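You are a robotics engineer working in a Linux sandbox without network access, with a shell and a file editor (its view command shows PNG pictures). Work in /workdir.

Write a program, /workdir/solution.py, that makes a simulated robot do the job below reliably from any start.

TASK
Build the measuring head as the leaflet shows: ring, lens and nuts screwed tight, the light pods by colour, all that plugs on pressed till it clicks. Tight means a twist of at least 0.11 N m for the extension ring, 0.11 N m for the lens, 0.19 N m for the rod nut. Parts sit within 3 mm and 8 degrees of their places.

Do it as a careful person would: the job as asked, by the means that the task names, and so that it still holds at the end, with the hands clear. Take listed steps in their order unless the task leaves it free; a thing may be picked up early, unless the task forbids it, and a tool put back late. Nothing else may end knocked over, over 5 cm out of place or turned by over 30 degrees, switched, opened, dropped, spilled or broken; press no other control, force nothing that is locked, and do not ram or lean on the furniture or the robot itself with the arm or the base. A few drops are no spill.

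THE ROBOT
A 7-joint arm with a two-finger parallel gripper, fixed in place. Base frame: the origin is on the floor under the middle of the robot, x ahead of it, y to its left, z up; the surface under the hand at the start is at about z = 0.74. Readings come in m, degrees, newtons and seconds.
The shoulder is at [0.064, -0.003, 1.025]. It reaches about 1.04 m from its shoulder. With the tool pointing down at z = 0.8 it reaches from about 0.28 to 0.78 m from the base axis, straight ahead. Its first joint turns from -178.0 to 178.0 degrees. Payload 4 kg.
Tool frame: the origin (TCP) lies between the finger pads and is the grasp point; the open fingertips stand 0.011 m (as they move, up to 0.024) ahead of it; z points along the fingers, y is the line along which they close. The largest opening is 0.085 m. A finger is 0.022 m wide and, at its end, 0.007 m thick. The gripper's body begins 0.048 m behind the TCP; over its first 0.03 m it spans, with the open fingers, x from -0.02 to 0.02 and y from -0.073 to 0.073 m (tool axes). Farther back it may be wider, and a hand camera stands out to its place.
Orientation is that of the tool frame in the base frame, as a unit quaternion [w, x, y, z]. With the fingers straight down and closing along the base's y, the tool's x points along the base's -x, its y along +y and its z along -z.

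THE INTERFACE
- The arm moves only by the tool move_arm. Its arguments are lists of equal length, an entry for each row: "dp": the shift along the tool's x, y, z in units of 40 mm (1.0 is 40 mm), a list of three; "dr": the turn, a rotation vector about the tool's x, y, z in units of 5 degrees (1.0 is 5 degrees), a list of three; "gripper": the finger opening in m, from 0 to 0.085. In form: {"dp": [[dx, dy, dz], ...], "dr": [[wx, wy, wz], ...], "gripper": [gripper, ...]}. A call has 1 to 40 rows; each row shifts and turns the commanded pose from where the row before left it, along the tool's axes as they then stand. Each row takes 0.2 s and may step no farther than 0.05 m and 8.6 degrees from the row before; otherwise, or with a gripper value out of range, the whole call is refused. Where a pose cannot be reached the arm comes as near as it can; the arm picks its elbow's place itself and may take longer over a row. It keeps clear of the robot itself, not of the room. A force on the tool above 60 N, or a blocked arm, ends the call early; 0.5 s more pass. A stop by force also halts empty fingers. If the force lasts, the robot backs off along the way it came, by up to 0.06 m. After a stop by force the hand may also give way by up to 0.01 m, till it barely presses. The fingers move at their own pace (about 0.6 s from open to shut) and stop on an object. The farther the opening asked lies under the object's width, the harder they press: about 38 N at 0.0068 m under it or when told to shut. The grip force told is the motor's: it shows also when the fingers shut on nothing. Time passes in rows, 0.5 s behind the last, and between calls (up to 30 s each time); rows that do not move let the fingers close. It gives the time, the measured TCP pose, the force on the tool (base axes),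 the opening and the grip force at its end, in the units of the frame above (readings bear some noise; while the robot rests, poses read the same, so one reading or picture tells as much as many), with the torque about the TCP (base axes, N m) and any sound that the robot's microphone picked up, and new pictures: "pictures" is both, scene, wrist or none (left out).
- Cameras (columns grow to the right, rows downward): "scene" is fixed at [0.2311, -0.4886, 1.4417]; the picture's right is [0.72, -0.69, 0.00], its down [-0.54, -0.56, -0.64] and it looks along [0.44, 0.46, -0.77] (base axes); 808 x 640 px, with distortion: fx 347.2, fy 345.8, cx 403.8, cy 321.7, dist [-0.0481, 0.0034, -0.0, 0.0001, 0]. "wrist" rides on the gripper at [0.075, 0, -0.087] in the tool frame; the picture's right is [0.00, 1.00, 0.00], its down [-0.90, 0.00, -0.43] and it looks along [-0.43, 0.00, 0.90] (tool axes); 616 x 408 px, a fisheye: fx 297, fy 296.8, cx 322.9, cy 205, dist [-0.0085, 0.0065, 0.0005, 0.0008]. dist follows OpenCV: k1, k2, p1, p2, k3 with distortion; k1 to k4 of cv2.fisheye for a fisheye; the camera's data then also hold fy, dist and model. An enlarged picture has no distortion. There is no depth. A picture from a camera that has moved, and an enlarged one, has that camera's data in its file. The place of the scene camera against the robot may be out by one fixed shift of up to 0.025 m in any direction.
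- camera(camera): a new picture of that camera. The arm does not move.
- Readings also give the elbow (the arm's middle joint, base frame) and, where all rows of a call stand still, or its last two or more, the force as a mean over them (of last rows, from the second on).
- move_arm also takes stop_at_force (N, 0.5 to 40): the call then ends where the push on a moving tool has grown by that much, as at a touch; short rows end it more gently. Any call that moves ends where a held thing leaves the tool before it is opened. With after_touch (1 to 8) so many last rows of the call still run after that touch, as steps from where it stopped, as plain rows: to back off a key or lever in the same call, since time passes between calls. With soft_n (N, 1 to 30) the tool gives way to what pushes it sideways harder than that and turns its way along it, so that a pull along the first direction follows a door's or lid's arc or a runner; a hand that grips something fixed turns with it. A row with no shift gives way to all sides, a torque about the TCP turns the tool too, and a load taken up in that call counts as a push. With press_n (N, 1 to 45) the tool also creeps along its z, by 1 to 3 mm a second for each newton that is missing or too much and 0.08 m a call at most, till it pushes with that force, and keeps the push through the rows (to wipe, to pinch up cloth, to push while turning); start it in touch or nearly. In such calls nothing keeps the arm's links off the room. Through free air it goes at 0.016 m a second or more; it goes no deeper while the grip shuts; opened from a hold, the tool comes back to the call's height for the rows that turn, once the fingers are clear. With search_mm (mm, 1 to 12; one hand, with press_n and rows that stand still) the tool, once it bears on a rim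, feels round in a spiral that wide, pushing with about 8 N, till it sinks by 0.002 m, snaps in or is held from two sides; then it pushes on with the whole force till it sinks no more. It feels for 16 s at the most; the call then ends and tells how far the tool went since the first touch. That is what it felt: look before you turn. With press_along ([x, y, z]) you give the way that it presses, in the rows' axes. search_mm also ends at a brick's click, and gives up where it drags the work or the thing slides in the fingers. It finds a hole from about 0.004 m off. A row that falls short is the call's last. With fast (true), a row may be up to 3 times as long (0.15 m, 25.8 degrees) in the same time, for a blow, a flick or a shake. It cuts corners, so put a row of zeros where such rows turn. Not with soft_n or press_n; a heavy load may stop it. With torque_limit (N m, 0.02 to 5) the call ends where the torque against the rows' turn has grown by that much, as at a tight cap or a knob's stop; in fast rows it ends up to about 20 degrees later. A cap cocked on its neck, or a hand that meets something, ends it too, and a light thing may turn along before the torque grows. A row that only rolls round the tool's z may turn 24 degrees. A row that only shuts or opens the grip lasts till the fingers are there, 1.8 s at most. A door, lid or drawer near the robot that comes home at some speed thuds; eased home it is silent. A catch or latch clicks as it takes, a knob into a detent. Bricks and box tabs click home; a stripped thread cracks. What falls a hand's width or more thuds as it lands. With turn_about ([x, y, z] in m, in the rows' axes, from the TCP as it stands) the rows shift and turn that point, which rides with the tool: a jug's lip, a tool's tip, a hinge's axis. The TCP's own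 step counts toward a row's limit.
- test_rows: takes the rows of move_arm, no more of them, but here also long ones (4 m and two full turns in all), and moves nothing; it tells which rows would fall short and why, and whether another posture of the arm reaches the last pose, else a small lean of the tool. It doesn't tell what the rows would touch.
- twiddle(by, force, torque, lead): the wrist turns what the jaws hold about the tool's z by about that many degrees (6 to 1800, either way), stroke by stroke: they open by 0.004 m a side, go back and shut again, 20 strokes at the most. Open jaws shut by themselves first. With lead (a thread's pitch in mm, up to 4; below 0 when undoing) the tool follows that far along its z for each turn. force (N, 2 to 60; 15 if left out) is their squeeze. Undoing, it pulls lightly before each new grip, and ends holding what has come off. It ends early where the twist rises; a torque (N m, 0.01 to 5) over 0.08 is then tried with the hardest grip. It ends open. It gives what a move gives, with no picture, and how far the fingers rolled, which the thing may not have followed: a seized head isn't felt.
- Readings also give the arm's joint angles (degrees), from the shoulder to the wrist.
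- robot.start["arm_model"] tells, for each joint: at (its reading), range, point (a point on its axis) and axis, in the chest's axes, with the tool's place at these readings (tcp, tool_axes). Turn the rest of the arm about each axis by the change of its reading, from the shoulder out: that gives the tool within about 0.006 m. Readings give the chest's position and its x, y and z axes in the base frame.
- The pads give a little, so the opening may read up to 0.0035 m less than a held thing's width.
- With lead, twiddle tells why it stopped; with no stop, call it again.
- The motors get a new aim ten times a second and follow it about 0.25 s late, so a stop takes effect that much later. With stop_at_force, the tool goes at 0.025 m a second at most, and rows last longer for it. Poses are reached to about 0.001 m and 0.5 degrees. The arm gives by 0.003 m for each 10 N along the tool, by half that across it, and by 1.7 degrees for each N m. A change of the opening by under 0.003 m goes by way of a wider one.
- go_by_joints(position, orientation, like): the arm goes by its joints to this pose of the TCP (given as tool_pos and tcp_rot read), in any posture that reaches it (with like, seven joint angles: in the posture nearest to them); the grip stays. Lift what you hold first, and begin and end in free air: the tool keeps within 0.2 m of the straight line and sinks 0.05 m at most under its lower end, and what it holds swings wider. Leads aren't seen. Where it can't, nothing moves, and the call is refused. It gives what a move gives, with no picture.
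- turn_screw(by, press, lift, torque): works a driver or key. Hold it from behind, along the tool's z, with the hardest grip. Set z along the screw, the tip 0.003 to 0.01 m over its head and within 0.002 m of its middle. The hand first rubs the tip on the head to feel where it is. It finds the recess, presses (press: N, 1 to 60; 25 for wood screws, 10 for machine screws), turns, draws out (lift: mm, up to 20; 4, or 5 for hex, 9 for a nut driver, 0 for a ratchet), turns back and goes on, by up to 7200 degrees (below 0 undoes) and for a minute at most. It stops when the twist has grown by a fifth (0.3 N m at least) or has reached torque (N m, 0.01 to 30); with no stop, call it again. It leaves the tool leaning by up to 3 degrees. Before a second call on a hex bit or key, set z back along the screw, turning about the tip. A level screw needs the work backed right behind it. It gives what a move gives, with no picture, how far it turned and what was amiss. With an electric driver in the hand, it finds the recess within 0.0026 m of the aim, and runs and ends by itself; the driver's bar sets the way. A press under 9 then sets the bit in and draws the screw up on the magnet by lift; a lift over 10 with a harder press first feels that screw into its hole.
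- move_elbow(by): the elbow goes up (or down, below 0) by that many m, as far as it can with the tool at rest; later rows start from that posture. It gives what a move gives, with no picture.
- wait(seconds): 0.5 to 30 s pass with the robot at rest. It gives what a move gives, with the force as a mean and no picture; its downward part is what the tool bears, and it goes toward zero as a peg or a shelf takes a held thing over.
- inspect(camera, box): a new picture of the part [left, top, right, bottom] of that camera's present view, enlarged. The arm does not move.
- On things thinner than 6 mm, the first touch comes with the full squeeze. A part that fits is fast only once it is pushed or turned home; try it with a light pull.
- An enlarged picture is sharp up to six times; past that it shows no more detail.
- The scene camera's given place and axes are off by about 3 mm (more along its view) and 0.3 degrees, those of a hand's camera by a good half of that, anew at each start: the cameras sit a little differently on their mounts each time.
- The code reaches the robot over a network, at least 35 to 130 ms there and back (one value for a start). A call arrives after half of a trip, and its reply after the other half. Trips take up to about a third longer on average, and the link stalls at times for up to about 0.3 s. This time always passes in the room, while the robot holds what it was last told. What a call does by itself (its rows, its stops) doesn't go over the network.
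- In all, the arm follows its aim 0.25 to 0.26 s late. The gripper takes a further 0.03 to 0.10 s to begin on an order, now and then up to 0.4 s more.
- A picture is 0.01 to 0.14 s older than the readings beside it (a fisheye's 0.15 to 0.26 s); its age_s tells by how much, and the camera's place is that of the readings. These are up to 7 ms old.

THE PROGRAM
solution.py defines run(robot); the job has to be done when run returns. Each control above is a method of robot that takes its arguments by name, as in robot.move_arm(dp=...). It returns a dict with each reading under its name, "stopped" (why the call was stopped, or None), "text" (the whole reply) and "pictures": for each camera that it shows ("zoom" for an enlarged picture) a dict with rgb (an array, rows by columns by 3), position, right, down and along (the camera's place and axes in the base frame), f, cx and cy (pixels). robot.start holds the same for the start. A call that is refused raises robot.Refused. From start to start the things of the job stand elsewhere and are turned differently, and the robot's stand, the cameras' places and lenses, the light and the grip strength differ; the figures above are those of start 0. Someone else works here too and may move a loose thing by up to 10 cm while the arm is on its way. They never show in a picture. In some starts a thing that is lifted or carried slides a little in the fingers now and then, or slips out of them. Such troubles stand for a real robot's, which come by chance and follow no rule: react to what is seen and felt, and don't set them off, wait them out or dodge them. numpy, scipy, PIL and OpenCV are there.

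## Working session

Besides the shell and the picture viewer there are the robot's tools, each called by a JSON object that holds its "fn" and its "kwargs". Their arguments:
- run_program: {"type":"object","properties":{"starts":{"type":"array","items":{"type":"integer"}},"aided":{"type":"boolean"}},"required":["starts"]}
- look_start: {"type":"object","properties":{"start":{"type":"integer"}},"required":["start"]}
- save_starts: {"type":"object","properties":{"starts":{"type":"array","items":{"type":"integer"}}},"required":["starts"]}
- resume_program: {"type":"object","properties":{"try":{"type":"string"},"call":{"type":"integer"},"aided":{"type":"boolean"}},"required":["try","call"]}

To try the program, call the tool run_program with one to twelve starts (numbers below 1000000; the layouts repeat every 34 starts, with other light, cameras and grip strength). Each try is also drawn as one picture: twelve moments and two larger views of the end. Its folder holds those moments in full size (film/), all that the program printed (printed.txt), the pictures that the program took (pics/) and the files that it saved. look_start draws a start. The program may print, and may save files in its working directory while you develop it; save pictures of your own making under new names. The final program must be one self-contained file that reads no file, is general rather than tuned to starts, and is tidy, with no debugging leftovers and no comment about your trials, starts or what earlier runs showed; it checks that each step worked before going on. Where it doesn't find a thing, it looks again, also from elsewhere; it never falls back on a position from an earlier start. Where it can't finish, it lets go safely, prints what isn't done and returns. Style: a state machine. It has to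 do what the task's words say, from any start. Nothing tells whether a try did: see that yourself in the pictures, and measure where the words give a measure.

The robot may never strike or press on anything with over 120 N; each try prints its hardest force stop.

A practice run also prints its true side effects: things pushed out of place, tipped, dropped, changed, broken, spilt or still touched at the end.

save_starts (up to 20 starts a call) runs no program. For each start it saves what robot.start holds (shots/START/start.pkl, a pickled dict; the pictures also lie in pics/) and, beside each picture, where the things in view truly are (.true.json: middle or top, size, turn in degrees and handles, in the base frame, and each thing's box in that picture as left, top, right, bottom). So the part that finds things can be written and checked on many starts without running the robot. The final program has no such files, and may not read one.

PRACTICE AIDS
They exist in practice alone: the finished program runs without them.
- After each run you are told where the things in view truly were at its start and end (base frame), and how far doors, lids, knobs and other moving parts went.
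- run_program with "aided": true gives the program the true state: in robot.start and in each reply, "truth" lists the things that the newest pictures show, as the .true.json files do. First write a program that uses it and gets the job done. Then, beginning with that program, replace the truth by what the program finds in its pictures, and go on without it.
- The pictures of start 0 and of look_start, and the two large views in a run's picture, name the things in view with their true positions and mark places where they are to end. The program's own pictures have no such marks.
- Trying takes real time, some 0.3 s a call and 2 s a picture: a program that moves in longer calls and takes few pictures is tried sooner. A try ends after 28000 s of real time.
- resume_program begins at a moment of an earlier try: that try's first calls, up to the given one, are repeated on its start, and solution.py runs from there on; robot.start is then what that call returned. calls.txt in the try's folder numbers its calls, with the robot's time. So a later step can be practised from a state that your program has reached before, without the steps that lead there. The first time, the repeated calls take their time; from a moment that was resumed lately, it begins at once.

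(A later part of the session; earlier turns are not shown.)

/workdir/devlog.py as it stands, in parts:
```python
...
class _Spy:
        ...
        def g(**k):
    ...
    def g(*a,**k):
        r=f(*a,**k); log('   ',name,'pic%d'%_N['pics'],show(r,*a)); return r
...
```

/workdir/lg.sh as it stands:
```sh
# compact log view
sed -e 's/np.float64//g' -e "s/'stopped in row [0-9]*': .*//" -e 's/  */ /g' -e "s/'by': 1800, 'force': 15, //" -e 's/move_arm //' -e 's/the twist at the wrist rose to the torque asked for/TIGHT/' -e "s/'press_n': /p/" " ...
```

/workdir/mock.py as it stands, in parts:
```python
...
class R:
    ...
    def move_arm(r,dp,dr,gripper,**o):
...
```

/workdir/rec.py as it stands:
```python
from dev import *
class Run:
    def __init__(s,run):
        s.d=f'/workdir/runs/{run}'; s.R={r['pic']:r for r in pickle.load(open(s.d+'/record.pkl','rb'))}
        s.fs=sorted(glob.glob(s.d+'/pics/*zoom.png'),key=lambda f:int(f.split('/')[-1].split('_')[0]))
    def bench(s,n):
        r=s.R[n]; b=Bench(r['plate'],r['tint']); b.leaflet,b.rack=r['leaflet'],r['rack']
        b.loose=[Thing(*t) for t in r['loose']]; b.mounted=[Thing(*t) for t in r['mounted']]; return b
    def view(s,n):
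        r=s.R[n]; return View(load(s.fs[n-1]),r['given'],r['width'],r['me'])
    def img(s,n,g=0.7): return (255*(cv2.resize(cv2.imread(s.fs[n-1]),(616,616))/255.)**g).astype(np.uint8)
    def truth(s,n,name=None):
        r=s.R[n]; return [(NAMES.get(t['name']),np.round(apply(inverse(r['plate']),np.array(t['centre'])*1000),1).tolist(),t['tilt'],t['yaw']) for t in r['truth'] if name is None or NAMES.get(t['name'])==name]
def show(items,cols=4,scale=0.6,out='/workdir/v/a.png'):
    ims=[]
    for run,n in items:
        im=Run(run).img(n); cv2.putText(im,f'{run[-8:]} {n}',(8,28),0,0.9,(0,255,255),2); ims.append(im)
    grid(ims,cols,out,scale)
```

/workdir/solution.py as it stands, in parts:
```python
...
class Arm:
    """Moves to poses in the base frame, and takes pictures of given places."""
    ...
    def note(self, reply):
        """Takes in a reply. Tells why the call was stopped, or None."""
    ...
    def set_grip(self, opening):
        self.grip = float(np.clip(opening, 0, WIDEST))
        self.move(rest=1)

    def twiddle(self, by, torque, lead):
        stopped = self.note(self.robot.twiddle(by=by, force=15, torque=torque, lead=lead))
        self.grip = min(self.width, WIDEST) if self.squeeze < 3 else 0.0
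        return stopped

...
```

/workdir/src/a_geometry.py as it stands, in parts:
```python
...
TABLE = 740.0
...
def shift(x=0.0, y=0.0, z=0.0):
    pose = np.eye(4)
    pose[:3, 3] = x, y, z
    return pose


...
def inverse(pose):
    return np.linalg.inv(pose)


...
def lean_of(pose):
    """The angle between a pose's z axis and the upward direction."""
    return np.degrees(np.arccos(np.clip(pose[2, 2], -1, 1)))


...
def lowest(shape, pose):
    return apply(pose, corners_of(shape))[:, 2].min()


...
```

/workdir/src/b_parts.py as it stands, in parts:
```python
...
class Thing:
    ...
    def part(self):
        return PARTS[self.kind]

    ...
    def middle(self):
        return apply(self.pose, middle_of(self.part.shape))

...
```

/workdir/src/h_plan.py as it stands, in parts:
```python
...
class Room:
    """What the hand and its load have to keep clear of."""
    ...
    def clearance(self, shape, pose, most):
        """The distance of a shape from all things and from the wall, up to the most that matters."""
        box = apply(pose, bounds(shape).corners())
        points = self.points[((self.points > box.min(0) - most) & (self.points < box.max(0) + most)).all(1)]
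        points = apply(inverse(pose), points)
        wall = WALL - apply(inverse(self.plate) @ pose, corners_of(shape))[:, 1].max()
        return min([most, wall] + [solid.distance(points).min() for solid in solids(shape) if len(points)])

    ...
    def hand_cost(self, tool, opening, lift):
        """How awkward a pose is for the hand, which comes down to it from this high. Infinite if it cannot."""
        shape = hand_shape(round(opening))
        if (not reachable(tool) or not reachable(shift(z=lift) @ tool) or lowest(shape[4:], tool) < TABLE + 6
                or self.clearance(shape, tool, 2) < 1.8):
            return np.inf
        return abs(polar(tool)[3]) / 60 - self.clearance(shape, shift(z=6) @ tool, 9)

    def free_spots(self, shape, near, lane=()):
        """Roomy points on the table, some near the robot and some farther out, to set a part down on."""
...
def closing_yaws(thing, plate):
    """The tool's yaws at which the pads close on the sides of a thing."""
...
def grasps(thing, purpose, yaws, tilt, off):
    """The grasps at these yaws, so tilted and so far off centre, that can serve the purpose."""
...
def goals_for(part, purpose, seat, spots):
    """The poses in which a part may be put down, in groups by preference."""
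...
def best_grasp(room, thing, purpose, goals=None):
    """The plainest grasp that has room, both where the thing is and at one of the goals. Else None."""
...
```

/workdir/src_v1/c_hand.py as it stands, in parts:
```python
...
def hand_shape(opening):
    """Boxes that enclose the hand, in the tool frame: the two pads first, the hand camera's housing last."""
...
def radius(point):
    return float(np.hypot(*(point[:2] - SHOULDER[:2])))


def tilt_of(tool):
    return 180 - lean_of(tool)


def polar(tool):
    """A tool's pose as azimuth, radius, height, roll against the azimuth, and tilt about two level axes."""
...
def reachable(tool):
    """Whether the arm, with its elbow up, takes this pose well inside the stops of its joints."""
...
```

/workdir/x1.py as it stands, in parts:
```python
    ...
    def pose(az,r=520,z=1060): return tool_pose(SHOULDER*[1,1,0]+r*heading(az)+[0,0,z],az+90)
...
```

View /workdir/v/a.png

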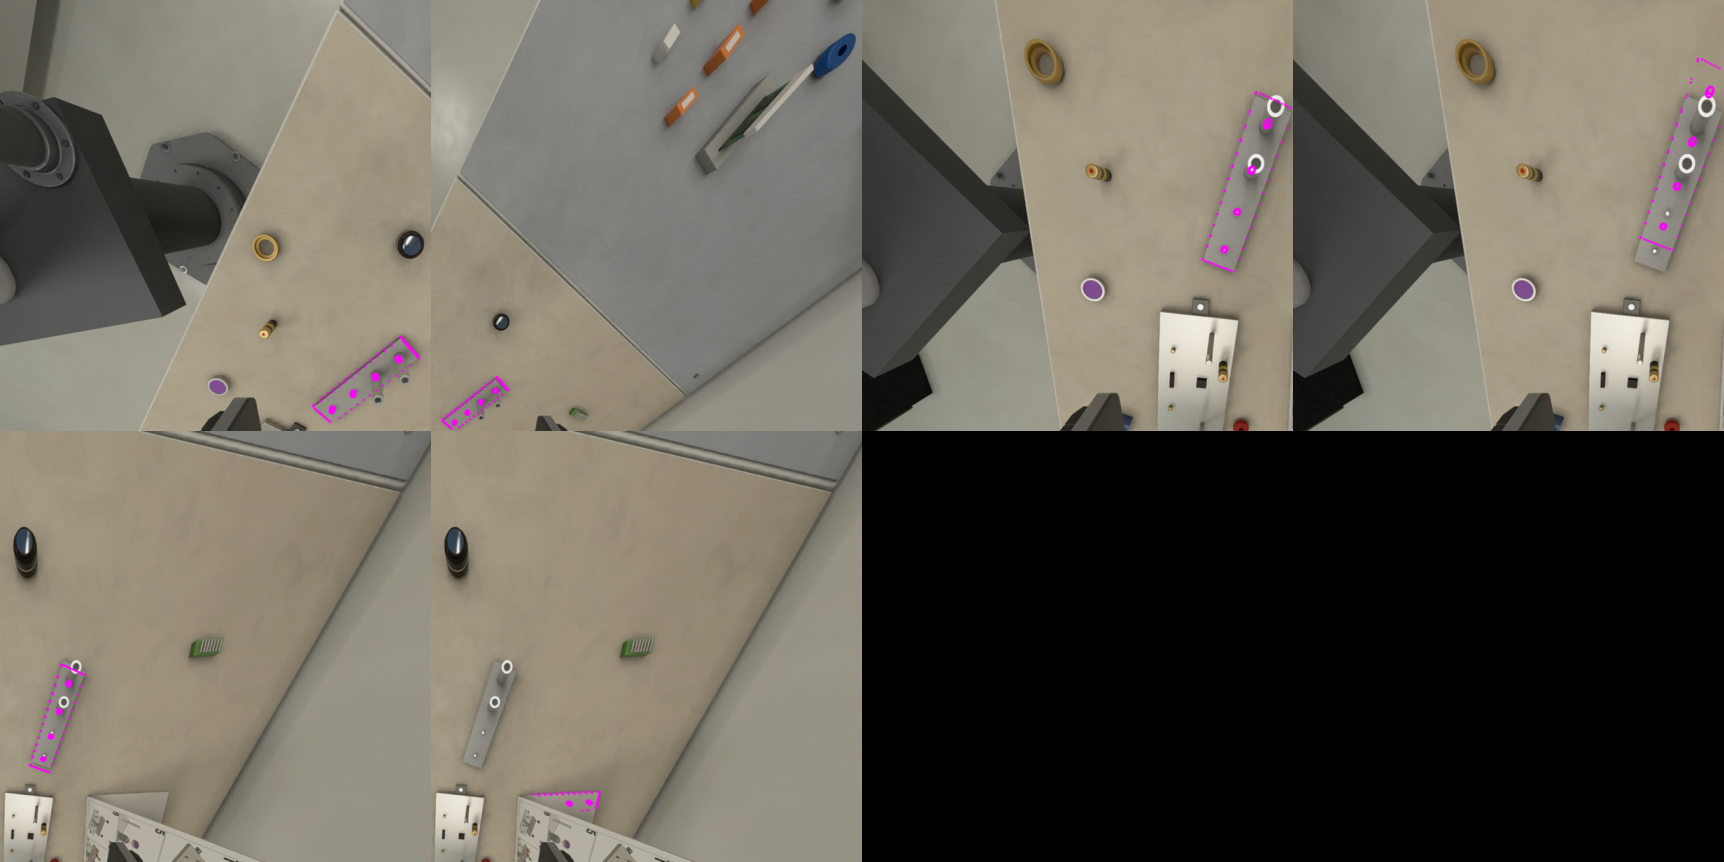

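```bash
cd /workdir; cat > x2.py <<'EOF'

def run(robot):
    arm=Arm(robot); arm.grip=0; z0=arm.pose[2,3]
    def say(tag,r):
        arm.note(r); print(tag,'dz %.1f'%(arm.pose[2,3]-z0),'w %.1f'%arm.width,arm.squeeze,r.get('mean force',r['contact_force']),r.get('heard'),r['stopped'],r.get('fingers rolled'),r.get('strokes'))
        return r
    def press(f,up,rows=5):
        return say('press %g %s'%(f,'up' if up else 'down'),robot.move_arm(dp=[[0,0,0]]*rows,dr=[[0,0,0]]*rows,gripper=[0.0]*rows,press_n=f,press_along=((1 if up else -1)*arm.pose[2,:3]).tolist()))
    def truth():
        r=robot.camera(camera='wrist'); print('   ',[(t['name'],t['centre'][2],t['yaw']) for t in r['truth'] if t['name'] in('camera','extension ring')])
    press(1.5,0,3); truth()
    for f in (2,3,4.5,6):
        press(f,1)
        if arm.pose[2,3]>z0+5: break
    truth()
    press(5,0,12)
    say('back',robot.twiddle(by=-200,force=15,torque=0.07,lead=-1.0)); truth()
    arm.set_grip(0); press(3,1); truth(); press(5,0,12)
    say('on',robot.twiddle(by=300,force=15,torque=0.2,lead=1.0)); truth()
    for k in range(2):
        r=say('back',robot.twiddle(by=-900,force=15,torque=0.3,lead=-1.0)); truth()
        if r['stopped']: break
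    print(r['text'][:900])
    arm.set_grip(0); press(3,1); truth()
EOF
cat src/[a-f]_*.py x2.py > solution.py; sed -n 100,103p runs/020_start70/calls.txt | cut -c1-200
```

```text
100 175.8 s move_arm
101 177.9 s move_arm
102 241.8 s twiddle
103 268.0 s twiddle
```

{"fn": "resume_program", "kwargs": {"try": "020_start70", "call": 101, "aided": true}}

```text
start 70: the program ran to its end; ended at 240 s after 20 calls; force stops 0; side effects: head ring is still touched; picture: runs/022_start70/film.png
truly, at the start (base frame, m): spacer tube middle [0.616, 0.175, 0.785], turned -102.0 degrees; spacer tube middle [0.606, 0.13, 0.785], turned -102.0 degrees; light bridge middle [0.672, -0.535, 0.748], turned 102.0 degrees; camera middle [0.301, 0.0, 0.755], turned 54.0 degrees; extension ring middle [0.371, -0.09, 0.748], turned 135.0 degrees; lens middle [0.503, 0.091, 0.758], turned -9.0 degrees; filter middle [0.575, -0.129, 0.745], turned 162.0 degrees; line laser middle [0.482, 0.018, 0.761], turned 178.0 degrees; line laser middle [0.392, -0.206, 0.761], turned -52.0 degrees; light driver middle [0.475, -0.019, 0.749], turned 168.0 degrees; rod nut middle [0.401, -0.269, 0.747], turned -114.0 degrees; rod nut middle [0.519, -0.393, 0.747], turned -28.0 degrees; light pod middle [0.355, -0.473, 0.747], turned 109.0 degrees; light pod middle [0.352, -0.36, 0.747], turned -112.0 degrees; light pod middle [0.498, -0.451, 0.747], turned 11.0 degrees; light pod middle [0.582, -0.291, 0.747], turned 28.0 degrees
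truly, at the end (base frame, m): spacer tube middle [0.616, 0.175, 0.785], turned -102.0 degrees; spacer tube middle [0.606, 0.13, 0.785], turned -102.0 degrees; light bridge middle [0.672, -0.535, 0.748], turned 102.0 degrees; camera middle [0.49, -0.198, 0.767], turned 90.0 degrees; extension ring middle [0.489, -0.198, 0.8], turned 126.0 degrees; lens middle [0.503, 0.091, 0.758], turned -9.0 degrees; filter middle [0.575, -0.129, 0.745], turned 162.0 degrees; line laser middle [0.482, 0.018, 0.761], turned 178.0 degrees; line laser middle [0.392, -0.206, 0.761], turned -52.0 degrees; light driver middle [0.475, -0.019, 0.749], turned 168.0 degrees; rod nut middle [0.401, -0.269, 0.747], turned -114.0 degrees; rod nut middle [0.519, -0.393, 0.747], turned -28.0 degrees; light pod middle [0.355, -0.473, 0.747], turned 109.0 degrees; light pod middle [0.352, -0.36, 0.747], turned -112.0 degrees; light pod middle [0.498, -0.451, 0.747], turned 11.0 degrees; light pod middle [0.582, -0.291, 0.747], turned 28.0 degrees
press 1.5 down dz 0.0 w 31.8 40.1 [-0.32, 0.26, 1.43] None None None None
    [('camera', 0.767, 90.0), ('extension ring', 0.789, 120.0)]
press 2 up dz 1.0 w 31.8 39.8 [0.2, -0.02, -1.35] None None None None
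press 3 up dz 7.1 w 31.8 39.3 [-0.02, -0.15, -0.31] None None None None
    [('camera', 0.767, 90.0), ('extension ring', 0.796, 120.0)]
press 5 down dz -0.2 w 31.8 39.3 [-0.96, 0.21, 2.86] None None None None
back dz -0.7 w 47.5 0.1 [-0.1, 0.15, 0.05] None the twist at the wrist rose to the torque asked for -2.0 2
    [('camera', 0.767, 90.0), ('extension ring', 0.789, 121.0)]
press 3 up dz 1.9 w 31.6 39.8 [-0.13, 0.0, -1.11] None None None None
    [('camera', 0.767, 90.0), ('extension ring', 0.791, 121.0)]
press 5 down dz -0.8 w 31.6 40.3 [-0.95, 0.52, 4.1] None None None None
on dz -1.3 w 47.7 0.0 [0.19, 0.04, -0.05] None None 300.0 3
    [('camera', 0.767, 90.0), ('extension ring', 0.788, -180.0)]
back dz 5.1 w 31.4 39.7 [0.0, 0.8, -0.8] None it has come off its thread and is still held -310.0 2
    [('camera', 0.767, 90.0), ('extension ring', 0.794, 126.0)]
time: 237.1
tool_pos: [0.49, -0.198, 0.8162]
tcp_rot: [-0.001, 0.093, 0.996, 0.0]
contact_force: [0.0, 0.8, -0.8]
wrist_torque: [-0.02, 0.01, 0.0]
width: 0.0314
gripper_force: 39.7
joint angles: [-51.8, 47.2, -44.5, 97.8, 40.4, 52.4, 159.9]
elbow: [0.2441, -0.2457, 1.3129]
chest position: [-0.0, 0.0002, 1.025]
chest axes: [[1.0, 0.0, 0.0], [0.0, 1.0, 0.0], [0.0, 0.0, 1.0]]
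fingers rolled: -310.0
strokes: 2
stopped: it has come off its thread and is still held
press 3 up dz 11.0 w 31.4 40.0 [0.1, -0.06, -0.55] None None None None
    [('camera', 0.767, 90.0), ('extension ring', 0.8, 126.0)]
```

```bash
cd /workdir; cat > t4.py <<'EOF'
from rec import *
r=Run('021_start97')
for n in (49,54,59,64,69,74,79,84):
    if n not in r.R: continue
    b=r.bench(n); t=[t for t in b.loose if t.kind=='ring']
    if not t: continue
    t=t[0]; room=Room(b,[t]); spots=room.free_spots(t.part.shape,t.middle)
    g0=best_grasp(room,t,'stand'); g=best_grasp(room,t,'stand',goals_for(t.part,'stand',None,spots))
    print(n,r.R[n]['state'],'lean %.1f z %.1f r %.0f'%(lean_of(t.pose),t.middle[2],radius(t.middle)),'free',g0 and polar(g0.tool),'with goal',g and polar(g.tool))
    if n==49:
        yaws=closing_yaws(t,room.plate)
        for tilt in (30,37,45,53,60,-30,-37,-45,-53,-60):
            for gr in grasps(t,'stand',yaws,tilt,0):
                sh=hand_shape(round(gr.opening))
                tools=[goal@inverse(gr.held) for grp in goals_for(t.part,'stand',None,spots) for goal in grp]
                print(tilt,'roll %.0f'%polar(gr.tool)[3],'reach',reachable(gr.tool),reachable(shift(z=90)@gr.tool),'low %.1f'%(lowest(sh[4:],gr.tool)-TABLE),'clear %.1f'%room.clearance(sh,gr.tool,20),'| goal tilt %.0f low %.1f'%(tilt_of(tools[0]),lowest(sh[4:],tools[0])-TABLE),'n',sum(np.isfinite(room.hand_cost(k,gr.opening,90)) for k in tools))
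EOF
OMP_NUM_THREADS=1 timeout 300 python t4.py;  sh lg.sh runs/021_start97/log.txt 185 | awk '$1>=540 && $1<=745' | grep -E "GRASP|SET_DOWN|EXAM|tumbled|INSERT"
```

```text
49 grasp lean 90.0 z 755.7 r 486 free [ 62.61 486.14 768.34  92.17  36.97   1.4 ] with goal None
30 roll 92 reach True True low 35.5 clear 18.5 | goal tilt 60 low -23.3 n 0
37 roll 92 reach True True low 31.6 clear 5.5 | goal tilt 53 low -5.9 n 0
45 roll 92 reach False True low 27.3 clear -2.8 | goal tilt 45 low 13.6 n 37
53 roll 92 reach False True low 23.0 clear -24.1 | goal tilt 37 low 31.5 n 59
60 roll 93 reach False False low 17.8 clear -32.7 | goal tilt 30 low 34.6 n 70
-30 roll -88 reach True True low 35.5 clear -17.0 | goal tilt 60 low 17.4 n 3
-37 roll -88 reach True True low 31.6 clear -17.6 | goal tilt 53 low 23.0 n 8
-45 roll -88 reach True True low 13.6 clear -17.6 | goal tilt 45 low 27.3 n 17
-53 roll -88 reach True True low -6.0 clear -24.1 | goal tilt 37 low 31.5 n 29
-60 roll -87 reach True True low -22.9 clear -32.7 | goal tilt 30 low 34.6 n 50
54 grasp lean 90.0 z 755.7 r 489 free [ 62.67 489.34 768.34  92.11  36.97   1.36] with goal None
59 grasp lean 90.0 z 755.7 r 488 free [ 62.54 488.84 768.34  92.24  36.97   1.44] with goal None
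64 grasp lean 90.0 z 755.7 r 485 free [ 62.81 485.42 768.34  91.97  36.97   1.27] with goal None
69 grasp lean 90.0 z 755.7 r 485 free [ 62.89 485.19 768.34  91.89  36.98   1.22] with goal None
74 grasp lean 90.0 z 755.7 r 487 free [ 62.83 487.52 768.34  91.95  36.97   1.26] with goal None
79 grasp lean 90.0 z 755.7 r 486 free [ 67.01 487.15 767.08  86.1  -44.9    3.06] with goal [ 67.01 487.15 767.08  86.1  -44.9    3.06]
84 grasp lean 0.0 z 748.0 r 542 free [ 96.57 542.01 770.09  -6.5    0.     0.  ] with goal [ 96.57 542.01 770.09  -6.5    0.     0.  ]
 551 c235 SET_DOWN ring roll-90 tilt0 j[83, 38, 30, 95, -22, 53, -71] e10
 563 c243 GRASP ring lay r487 az65 z775 roll-90 tilt0 e11
 581 c255 SET_DOWN ring roll90 tilt0 j[52, 38, -21, 94, 16, 51, 76] e11
 594 c263 GRASP ring stand r487 az67 z767 roll86 tilt45 e12
 610 c274 SET_DOWN ring roll-77 tilt46 j[142, 54, 36, 88, 21, 52, -111] e12
 625 c282 GRASP ring mount r542 az97 z770 roll-7 tilt0 e13
 640 c292 INSERT ring roll6 tilt0 j[39, 37, 1, 91, -1, 52, 7] e13
```

```bash
cd /workdir; ls; wc -l src/*; cat mk.sh
```

```text
b34.pkl
b35.pkl
b39.pkl
b42.pkl
b45.pkl
b48.pkl
b51.pkl
b55.pkl
b58.pkl
b63.pkl
b65.pkl
c1.py
d1.py
d2.py
d3.py
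dev.py
devdrop.py
devlog.py
dims.pkl
dims.py
edit1.py
edit2.py
fix.pkl
geo.py
lay.py
lg.sh
log.txt
mk.sh
mock.py
mount2.npy
mount2.pkl
o1.txt
o2.txt
p1.py
p10.py
p11.py
p12.py
p13.py
p2.py
p3.py
p4.py
p5.py
p6.py
p7.py
p8.py
p9.py
pics
plates.pkl
r1.py
rec.py
runs
sheet.py
shots
solution.py
src
src_v1
start0
t1.py
t2.py
t3.py
t4.py
v
x1.py
x2.py
xlib.py
xm.py
  233 src/a_geometry.py
  123 src/b_parts.py
   76 src/c_hand.py
  222 src/d_vision.py
  262 src/e_search.py
  138 src/f_arm.py
  140 src/g_bench.py
  296 src/h_plan.py
  500 src/i_job.py
 1990 total
cat src/[a-i]_*.py "$@" > solution.py
```

```bash
cd /workdir; cat src/a_geometry.py src/b_parts.py src/c_hand.py
```

```text
"""Builds the measuring head of the leaflet.

Lengths are in mm and angles in degrees. A pose is a 4x4 matrix. A part's own frame has its origin in the middle of
its underside, with z up. All measuring is done with the hand camera, by fitting the known shapes to enlarged pictures.
"""
from dataclasses import dataclass, replace
from functools import lru_cache, reduce

import cv2
import numpy as np
from scipy.optimize import least_squares, linear_sum_assignment
from scipy.spatial import cKDTree
from scipy.spatial.transform import Rotation

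TABLE = 740.0


# ---------------------------------------------------------------- poses

def shift(x=0.0, y=0.0, z=0.0):
    pose = np.eye(4)
    pose[:3, 3] = x, y, z
    return pose


def turn(x=0.0, y=0.0, z=0.0):
    """The turn by this rotation vector."""
    pose = np.eye(4)
    pose[:3, :3] = Rotation.from_rotvec([x, y, z], degrees=True).as_matrix()
    return pose


def nudge(step):
    return shift(*step[:3]) @ turn(*step[3:])


def inverse(pose):
    return np.linalg.inv(pose)


def apply(pose, points):
    return np.asarray(points, float) @ pose[:3, :3].T + pose[:3, 3]


def rotation_vector(pose):
    return Rotation.from_matrix(pose[:3, :3]).as_rotvec(degrees=True)


def wrap(angle, period=360.0):
    return (angle + period / 2) % period - period / 2


def yaw_of(pose):
    return np.degrees(np.arctan2(pose[1, 0], pose[0, 0]))


def lean_of(pose):
    """The angle between a pose's z axis and the upward direction."""
    return np.degrees(np.arccos(np.clip(pose[2, 2], -1, 1)))


def standing(x, y, z, yaw=0.0):
    return shift(x, y, z) @ turn(z=yaw)


def gap(one, other):
    """The level distance between two poses."""
    return float(np.hypot(*(one[:2, 3] - other[:2, 3])))


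def heading(angle):
    return np.array([np.cos(np.radians(angle)), np.sin(np.radians(angle)), 0.0])


# ---------------------------------------------------------------- shapes

@dataclass(frozen=True)
class Disc:
    """An upright cylinder. One without height is a round mark on a face."""
    r: float
    z0: float
    z1: float
    colour: str = ""
    x: float = 0.0
    y: float = 0.0

    def corners(self):
        return Block(2 * self.r, 2 * self.r, self.z0, self.z1, x=self.x, y=self.y).corners()

    def edges(self, eye, count):
        """Points on the rims and on the outline as seen from the eye, and the direction of the edge at each."""
        a = (np.arange(count) + 0.5) * 2 * np.pi / count
        ring = np.stack([self.x + self.r * np.cos(a), self.y + self.r * np.sin(a), 0 * a], 1)
        along = np.stack([-np.sin(a), np.cos(a), 0 * a], 1)
        points, ways = [ring + [0, 0, self.z1]], [along]
        if self.z1 > self.z0:
            points.append(ring + [0, 0, self.z0])
            ways.append(along)
            away = np.hypot(eye[0] - self.x, eye[1] - self.y)
            rows = int(count * min(0.5, (self.z1 - self.z0) / (6 * self.r + 20)))
            for side in (-1, 1):
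                b = np.arctan2(eye[1] - self.y, eye[0] - self.x) + side * np.arccos(min(1.0, self.r / away))
                z = self.z0 + (self.z1 - self.z0) * (np.arange(rows) + 0.5) / max(rows, 1)
                points.append(np.stack([0 * z + self.x + self.r * np.cos(b), 0 * z + self.y + self.r * np.sin(b), z], 1))
                ways.append(np.tile([0.0, 0.0, 1.0], (rows, 1)))
        return np.vstack(points), np.vstack(ways)

    def span(self, start, way, inset):
        """Where the lines start + t * way enter and leave the solid."""
        p, d = start[..., :2] - [self.x, self.y], way[..., :2]
        a, b = (d * d).sum(-1) + 1e-12, (p * d).sum(-1)
        square = b * b - a * ((p * p).sum(-1) - (self.r - inset) ** 2)
        root = np.sqrt(np.maximum(square, 0))
        low, high = slab(start[..., 2], way[..., 2], self.z0 + inset, self.z1 - inset)
        return np.maximum(low, (-b - root) / a), np.where(square > 0, np.minimum(high, (root - b) / a), -np.inf)

    def distance(self, points):
        """How far the points lie outside the solid; below 0 inside."""
        return outside([np.hypot(points[..., 0] - self.x, points[..., 1] - self.y) - self.r,
                        np.maximum(self.z0 - points[..., 2], points[..., 2] - self.z1)])

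    def skin(self, pitch):
        a = np.linspace(0, 2 * np.pi, int(2 * np.pi * self.r / pitch) + 4, endpoint=False)
        return np.array([[self.x + self.r * np.cos(b), self.y + self.r * np.sin(b), z]
                         for z in np.linspace(self.z0, self.z1, int((self.z1 - self.z0) / pitch) + 2) for b in a]
                        + [[self.x, self.y, self.z1]])


@dataclass(frozen=True)
class Block:
    """A box. One without height is a rectangular mark on a face."""
    length: float
    width: float
    z0: float
    z1: float
    colour: str = ""
    x: float = 0.0
    y: float = 0.0

    def corners(self):
        return np.array([[self.x + i * self.length / 2, self.y + j * self.width / 2, z]
                         for z in (self.z1, self.z0) for i, j in ((-1, -1), (1, -1), (1, 1), (-1, 1))])

    def edges(self, eye, count):
        corners = self.corners()
        pairs = [(k, (k + 1) % 4) for k in range(4)]
        if self.z1 > self.z0:
            pairs += [(4 + k, 4 + (k + 1) % 4) for k in range(4)] + [(k, k + 4) for k in range(4)]
        points, ways = [], []
        for i, j in pairs:
            line = corners[j] - corners[i]
            size = np.linalg.norm(line)
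            rows = int(count * min(0.5, size / 80))
            points.append(corners[i] + line * (0.06 + 0.88 * (np.arange(rows)[:, None] + 0.5) / max(rows, 1)))
            ways.append(np.tile(line / size, (rows, 1)))
        return np.vstack(points), np.vstack(ways)

    def span(self, start, way, inset):
        limits = ((self.x - self.length / 2, self.x + self.length / 2),
                  (self.y - self.width / 2, self.y + self.width / 2), (self.z0, self.z1))
        spans = [slab(start[..., k], way[..., k], a + inset, b - inset) for k, (a, b) in enumerate(limits)]
        return reduce(np.maximum, [s[0] for s in spans]), reduce(np.minimum, [s[1] for s in spans])

    def distance(self, points):
        return outside([np.abs(points[..., 0] - self.x) - self.length / 2, np.abs(points[..., 1] - self.y) - self.width / 2,
                        np.maximum(self.z0 - points[..., 2], points[..., 2] - self.z1)])

    def skin(self, pitch):
        axes = [np.linspace(a, b, int((b - a) / pitch) + 2) for a, b in zip(self.corners()[4], self.corners()[2])]
        grid = np.stack(np.meshgrid(*axes, indexing="ij"), -1)
        outer = np.ones(grid.shape[:3], bool)
        outer[1:-1, 1:-1, 1:-1] = False
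        return grid[outer]


def outside(excesses):
    return np.sqrt(sum(np.maximum(e, 0) ** 2 for e in excesses)) + np.minimum(reduce(np.maximum, excesses), 0)


def slab(start, way, low, high):
    way = np.where(np.abs(way) < 1e-12, 1e-12, way)
    a, b = (low - start) / way, (high - start) / way
    return np.minimum(a, b), np.maximum(a, b)


def solids(shape):
    return [s for s in shape if s.z1 > s.z0]


@lru_cache(maxsize=500)
def bounds(shape, grow=0.0):
    """The box round a shape."""
    corners = np.vstack([solid.corners() for solid in shape])
    low, high = corners.min(0) - grow, corners.max(0) + grow
    return Block(*(high - low)[:2], low[2], high[2], "", *(high + low)[:2] / 2)


def middle_of(shape):
    return bounds(shape).corners().mean(0)


def radius_of(shape):
    box = bounds(shape)
    return max(box.length, box.width, box.z1 - box.z0) / 2


@lru_cache(maxsize=100)
def skin_of(shape, pitch=4.0):
    """Points all over a shape."""
    return np.vstack([solid.skin(pitch) for solid in solids(shape)])


@lru_cache(maxsize=500)
def corners_of(shape):
    return np.vstack([solid.corners() for solid in shape])


def lowest(shape, pose):
    return apply(pose, corners_of(shape))[:, 2].min()


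def highest(shape, pose):
    return apply(pose, corners_of(shape))[:, 2].max()


def hidden(points, eye, shape, inset=0.3):
    """Which of the points the shape hides from the eye."""
    result = np.zeros(len(points), bool)
    for solid in solids(shape):
        if solid.z1 - solid.z0 > 2 * inset:
            enter, leave = solid.span(points, eye - points, inset)
            result |= (enter < leave) & (leave > 0) & (enter < 1)
    return result


# ---------------------------------------------------------------- the things of the job

PLATE_TOP, BRIDGE_SEAT, BRIDGE_TOP = 12.0, 82.0, 92.0
RODS = ((-82.0, 8.0), (82.0, 8.0))
LASER_PINS = ((-52.0, -46.0), (52.0, -46.0))
POD_PINS = ((-33.0, -17.0), (33.0, -17.0), (33.0, 17.0), (-33.0, 17.0))
RACK_PINS = (-69.0, -23.0, 23.0, 69.0)
POD_COLOURS = {"white": "grey", "blue": "blue", "green": "green", "red": "red"}

# The base plate is bolted to the bench. Its frame lies under the camera's header, x along the rods, y to the back.
BENCH = Block(1200, 690, 0, 0, y=107)
WALL = 440.0
PLATE_SLAB = (Block(216, 112, 0, PLATE_TOP, "grey", y=-12),)
PLATE_TABS = tuple(piece for x in (-120, 120) for piece in (Block(24, 20, 0, 4, x=x, y=-12), Disc(4, 4, 7, "", x, -12)))
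PLATE_FITTINGS = (Block(15.66, 15.66, PLATE_TOP, 16.9, "black"), Block(25.66, 6.7, PLATE_TOP, 16.9, "black", y=-46),
                  *(Disc(3.4, PLATE_TOP, 20, "gold", x, y) for x, y in LASER_PINS),
                  *(Disc(3.8, PLATE_TOP, 98.6, "", x, y) for x, y in RODS))
PLATE = PLATE_SLAB + PLATE_TABS + PLATE_FITTINGS
RACK_SLAB = (Block(183, 44, 0, 10, "grey"),)
RACK = RACK_SLAB + tuple(Disc(3, 10, 19, "", x) for x in RACK_PINS)
# The leaflet's frame lies on its lower edge; leant back, its y runs up the sheet.
LEAFLET = Block(421, 297, -3, 0, y=148.5)
LEAFLET_LEAN = turn(x=61.4)

UPRIGHT, ON_SIDE, ON_END, UPSIDE_DOWN = np.eye(4), turn(x=90), turn(y=90), turn(x=180)


@dataclass(frozen=True)
class Part:
    """A kind of part: how it looks, how it is held and how it is joined."""
    shape: tuple
    key: str  # the colour by which it is spotted
    body: object  # the piece that the pads close on
    floor: float  # the fingertips stay this high above its foot
    joint: str  # plug, screw or slide
    entry: float  # this high above its seat it is just free
    period: int = 0  # the turn after which it fits again; 0 for a round part
    count: int = 1
    twist: float = 0.0  # N m that count as tight
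    lead: float = 0.0


def pod(colour):
    return Part((Disc(8.9, 0, 8, colour), Disc(8.9, 8, 14.2, colour), Disc(6.5, 15.5, 15.5, "grey"),
                 Disc(5.5, 15.5, 15.5, "grey"), Disc(3.5, 0, 0)), colour, Disc(8.85, 0, 14), 3.0, "plug", 7.0)


PARTS = {
    "camera": Part((Block(35.8, 35.8, 0, 24, "blue"), Disc(15.7, 24, 30, "grey"), Disc(13.4, 30, 30, "blue"),
                    Block(17, 17, 0, 0)), "blue", Block(36, 36, 0, 24), 5.0, "plug", 7.0, period=90),
    "ring": Part((Disc(12.6, 0, 4, "gold"), Disc(15.7, 4, 16, "gold"), Disc(13.4, 16, 16), Disc(10, 0, 0)),
                 "gold", Disc(15.7, 4, 16), 6.5, "screw", 4.0, twist=0.11, lead=1.0),
    "lens": Part((Disc(12.6, 0, 4.5), Disc(15.9, 4.5, 16.8, "black"), Disc(15.9, 16.8, 18.1),
                  Disc(15.9, 18.1, 30.4, "black"), Disc(12.9, 30.4, 35.4, "black"), Disc(10.5, 37, 37)),
                 "black", Disc(15.8, 4.5, 30), 11.0, "screw", 4.0, twist=0.11, lead=1.0),
    "filter": Part((Disc(15.65, 0, 11, "grey"), Disc(13.15, 11, 11, "purple"), Disc(13.15, 0, 0, "purple")),
                   "purple", Disc(15.65, 0, 11), 2.5, "plug", 6.5),
    "driver": Part((Block(43.8, 19.8, 0, 12, "green"), *(Block(1.7, 15.8, 12, 18, x=5 * k) for k in range(-3, 4)),
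                    Block(27, 8, 0, 0)), "green", Block(44, 20, 0, 12), 3.0, "plug", 7.0, period=180),
    "laser": Part((Disc(6.9, 0, 16, "black"), Disc(6.9, 16, 25, "gold"), Disc(6.9, 25, 31, "black"),
                   Disc(6.7, 31, 41, "gold"), Disc(6.9, 10.5, 10.5, "black"), Disc(2.5, 41.6, 41.6)),
                  "gold", Disc(7, 0, 41), 18.0, "plug", 10.0, count=2),
    "tube": Part((Disc(7.75, 0, 70, "grey"), Disc(4.9, 70, 70), Disc(4.9, 0, 0)),
                 "grey", Disc(8, 0, 70), 46.0, "slide", 88.0, count=2),
    "bridge": Part((Block(191.8, 57.6, 0, 10, "black"), Disc(19, 10, 10), Disc(19, 0, 0),
                    *(Disc(4.65, z, z, "", x, y) for x, y in RODS for z in (0, 10)),
                    *(Block(40, 8, 10, 10, "gold", x, -23) for x in (-72, 72)),
                    *(Disc(r, 10, 10, "", x, y) for r in (11.6, 6.8) for x, y in POD_PINS),
                    *(Disc(2.9, 10, 16, "", x, y) for x, y in POD_PINS)),
                   "black", Block(192, 58, 0, 10), 1.8, "slide", 18.0, period=360),
    "nut": Part((Disc(8, 0, 3, "red"), Disc(12.75, 3, 14.5, "red"), Disc(4.4, 14.5, 14.5), Disc(4.4, 0, 0)),
                "red", Disc(12.75, 3, 14.5), 3.5, "screw", 8.0, count=2, twist=0.19, lead=1.15),
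    **{name + " pod": pod(colour) for name, colour in POD_COLOURS.items()},
}

# The steps of the leaflet up to the pods, whose seats are read off the bridge: part and seat in the plate's frame.
STEPS = (("camera", shift(z=PLATE_TOP)), ("ring", shift(z=38)), ("lens", shift(z=50)), ("filter", shift(z=81)),
         ("driver", shift(0, -46, PLATE_TOP)), *(("laser", shift(x, y, PLATE_TOP)) for x, y in LASER_PINS),
         *(("tube", shift(x, y, PLATE_TOP)) for x, y in RODS), ("bridge", shift(z=BRIDGE_SEAT)),
         *(("nut", shift(x, y, BRIDGE_TOP)) for x, y in RODS))


@dataclass(eq=False)
class Thing:
    kind: str
    pose: np.ndarray
    score: float = 1.0
    examined: bool = False  # whether it has been measured from several sides

    @property
    def part(self):
        return PARTS[self.kind]

    @property
    def middle(self):
        return apply(self.pose, middle_of(self.part.shape))

    @property
    def lying(self):
        return 45 < lean_of(self.pose) < 135

    @property
    def has_yaw(self):
        return bool(self.part.period) or self.lying


def resting(shape, rest, yaw, point):
    """The pose in which a shape, laid as rest says, has its middle over a point and its underside on its level."""
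    pose = turn(z=yaw) @ rest
    middle, corners = apply(pose, middle_of(shape)), apply(pose, bounds(shape).corners())
    return shift(point[0] - middle[0], point[1] - middle[1], point[2] - corners[:, 2].min()) @ pose


def rests_of(part):
    """The ways in which a part can rest, each with the turn after which it looks the same."""
    rests = [(UPRIGHT, part.period), (UPSIDE_DOWN, part.period)]
    if part.period < 360:
        rests.append((ON_SIDE, 360))
    if part.period == 180:
        rests.append((ON_END, 360))
    return rests


# ---------------------------------------------------------------- the hand and its reach

WIDEST = 85.0
DOWN = turn(x=180)
MOUNT = shift(75, 0, -88) @ turn(y=-25.5) @ turn(z=90)
SHOULDER = np.array([60.0, 0.0, 1025.0])
UPPER_ARM, FOREARM, WRIST = 420.0, 314.0, np.array([0.0, 0.0, -309.5])
NEAREST, FARTHEST = 255.0, 714.0


def fingertip(opening):
    """How far the fingertips stand ahead of the TCP."""
    return np.sqrt(57.5 ** 2 - (opening / 2 - 5.5) ** 2) - 33


@lru_cache(maxsize=200)
def hand_shape(opening):
    """Boxes that enclose the hand, in the tool frame: the two pads first, the hand camera's housing last."""
    tip, inner = fingertip(opening), opening / 2
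    elbow = 66 + max(0.0, inner - 20) / 2
    finger = ((22, inner, inner + 8, tip - 38, tip), (15, inner, inner + 15, tip - 42, tip - 5),
              (30, inner + 2, inner + 35, tip - 60, tip - 38), (36, 0, inner + 18, -85, tip - 50),
              (28, inner + 15, (inner + 35 + elbow) / 2, -70, tip - 50), (28, 20, elbow, -97, tip - 72))
    return (*(Block(depth, far - near, z0, z1, y=side * (near + far) / 2)
              for depth, near, far, z0, z1 in finger for side in (-1, 1)),
            Block(40, 86, -100, -51), Block(78, 78, -170, -100), Block(96, 96, -360, -170),
            Block(24, 36, -123, -84, x=-44), Block(50, 92, -172, -133, x=57), Block(70, 36, -128, -84, x=68))


def azimuth(point):
    return np.degrees(np.arctan2(point[1] - SHOULDER[1], point[0] - SHOULDER[0]))


def radius(point):
    return float(np.hypot(*(point[:2] - SHOULDER[:2])))


def tilt_of(tool):
    return 180 - lean_of(tool)


def polar(tool):
    """A tool's pose as azimuth, radius, height, roll against the azimuth, and tilt about two level axes."""
    axis = np.cross([0, 0, -1], tool[:3, 2])
    tilt = axis / (np.linalg.norm(axis) + 1e-12) * tilt_of(tool)
    angle = azimuth(tool[:3, 3])
    roll = wrap(yaw_of(turn(*-tilt) @ tool) - angle)
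    return np.array([angle, radius(tool[:3, 3]), tool[2, 3], roll, *apply(turn(z=-angle), tilt)[:2]])


def from_polar(angle, away, z, roll=0.0, sideways=0.0, inward=0.0):
    return shift(*SHOULDER[:2], z) @ turn(z=angle) @ shift(away) @ turn(sideways, inward) @ turn(z=roll) @ DOWN


def within_reach(tool):
    """The tool's pose, drawn in or pushed out on its level as far as the arm's length needs."""
    wrist = apply(tool, WRIST)
    near, far = (np.sqrt(max(0.0, span ** 2 - (wrist[2] - SHOULDER[2]) ** 2)) for span in (NEAREST, FARTHEST))
    return shift(*heading(azimuth(wrist)) * (np.clip(radius(wrist), near, far) - radius(wrist))) @ tool


def reachable(tool):
    """Whether the arm, with its elbow up, takes this pose well inside the stops of its joints."""
    line = apply(tool, WRIST) - SHOULDER
    span = np.linalg.norm(line)
    if not NEAREST <= span <= FARTHEST:
        return False
    along, across = line / span, heading(azimuth(line + SHOULDER) + 90)
    rise = np.arccos((UPPER_ARM ** 2 + span ** 2 - FOREARM ** 2) / (2 * UPPER_ARM * span))
    forearm = (line - UPPER_ARM * (np.cos(rise) * along + np.sin(rise) * np.cross(along, across))) / FOREARM
    hinge = np.cross(forearm, tool[:3, 2])
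    bend = np.degrees(np.arctan2(np.linalg.norm(hinge), forearm @ tool[:3, 2]))
    hinge /= np.linalg.norm(hinge) + 1e-9
    return 15 < bend < 110 and hinge @ across > 0 and hinge @ tool[:3, 1] < 0.8 and abs(polar(tool)[3]) < 146
```

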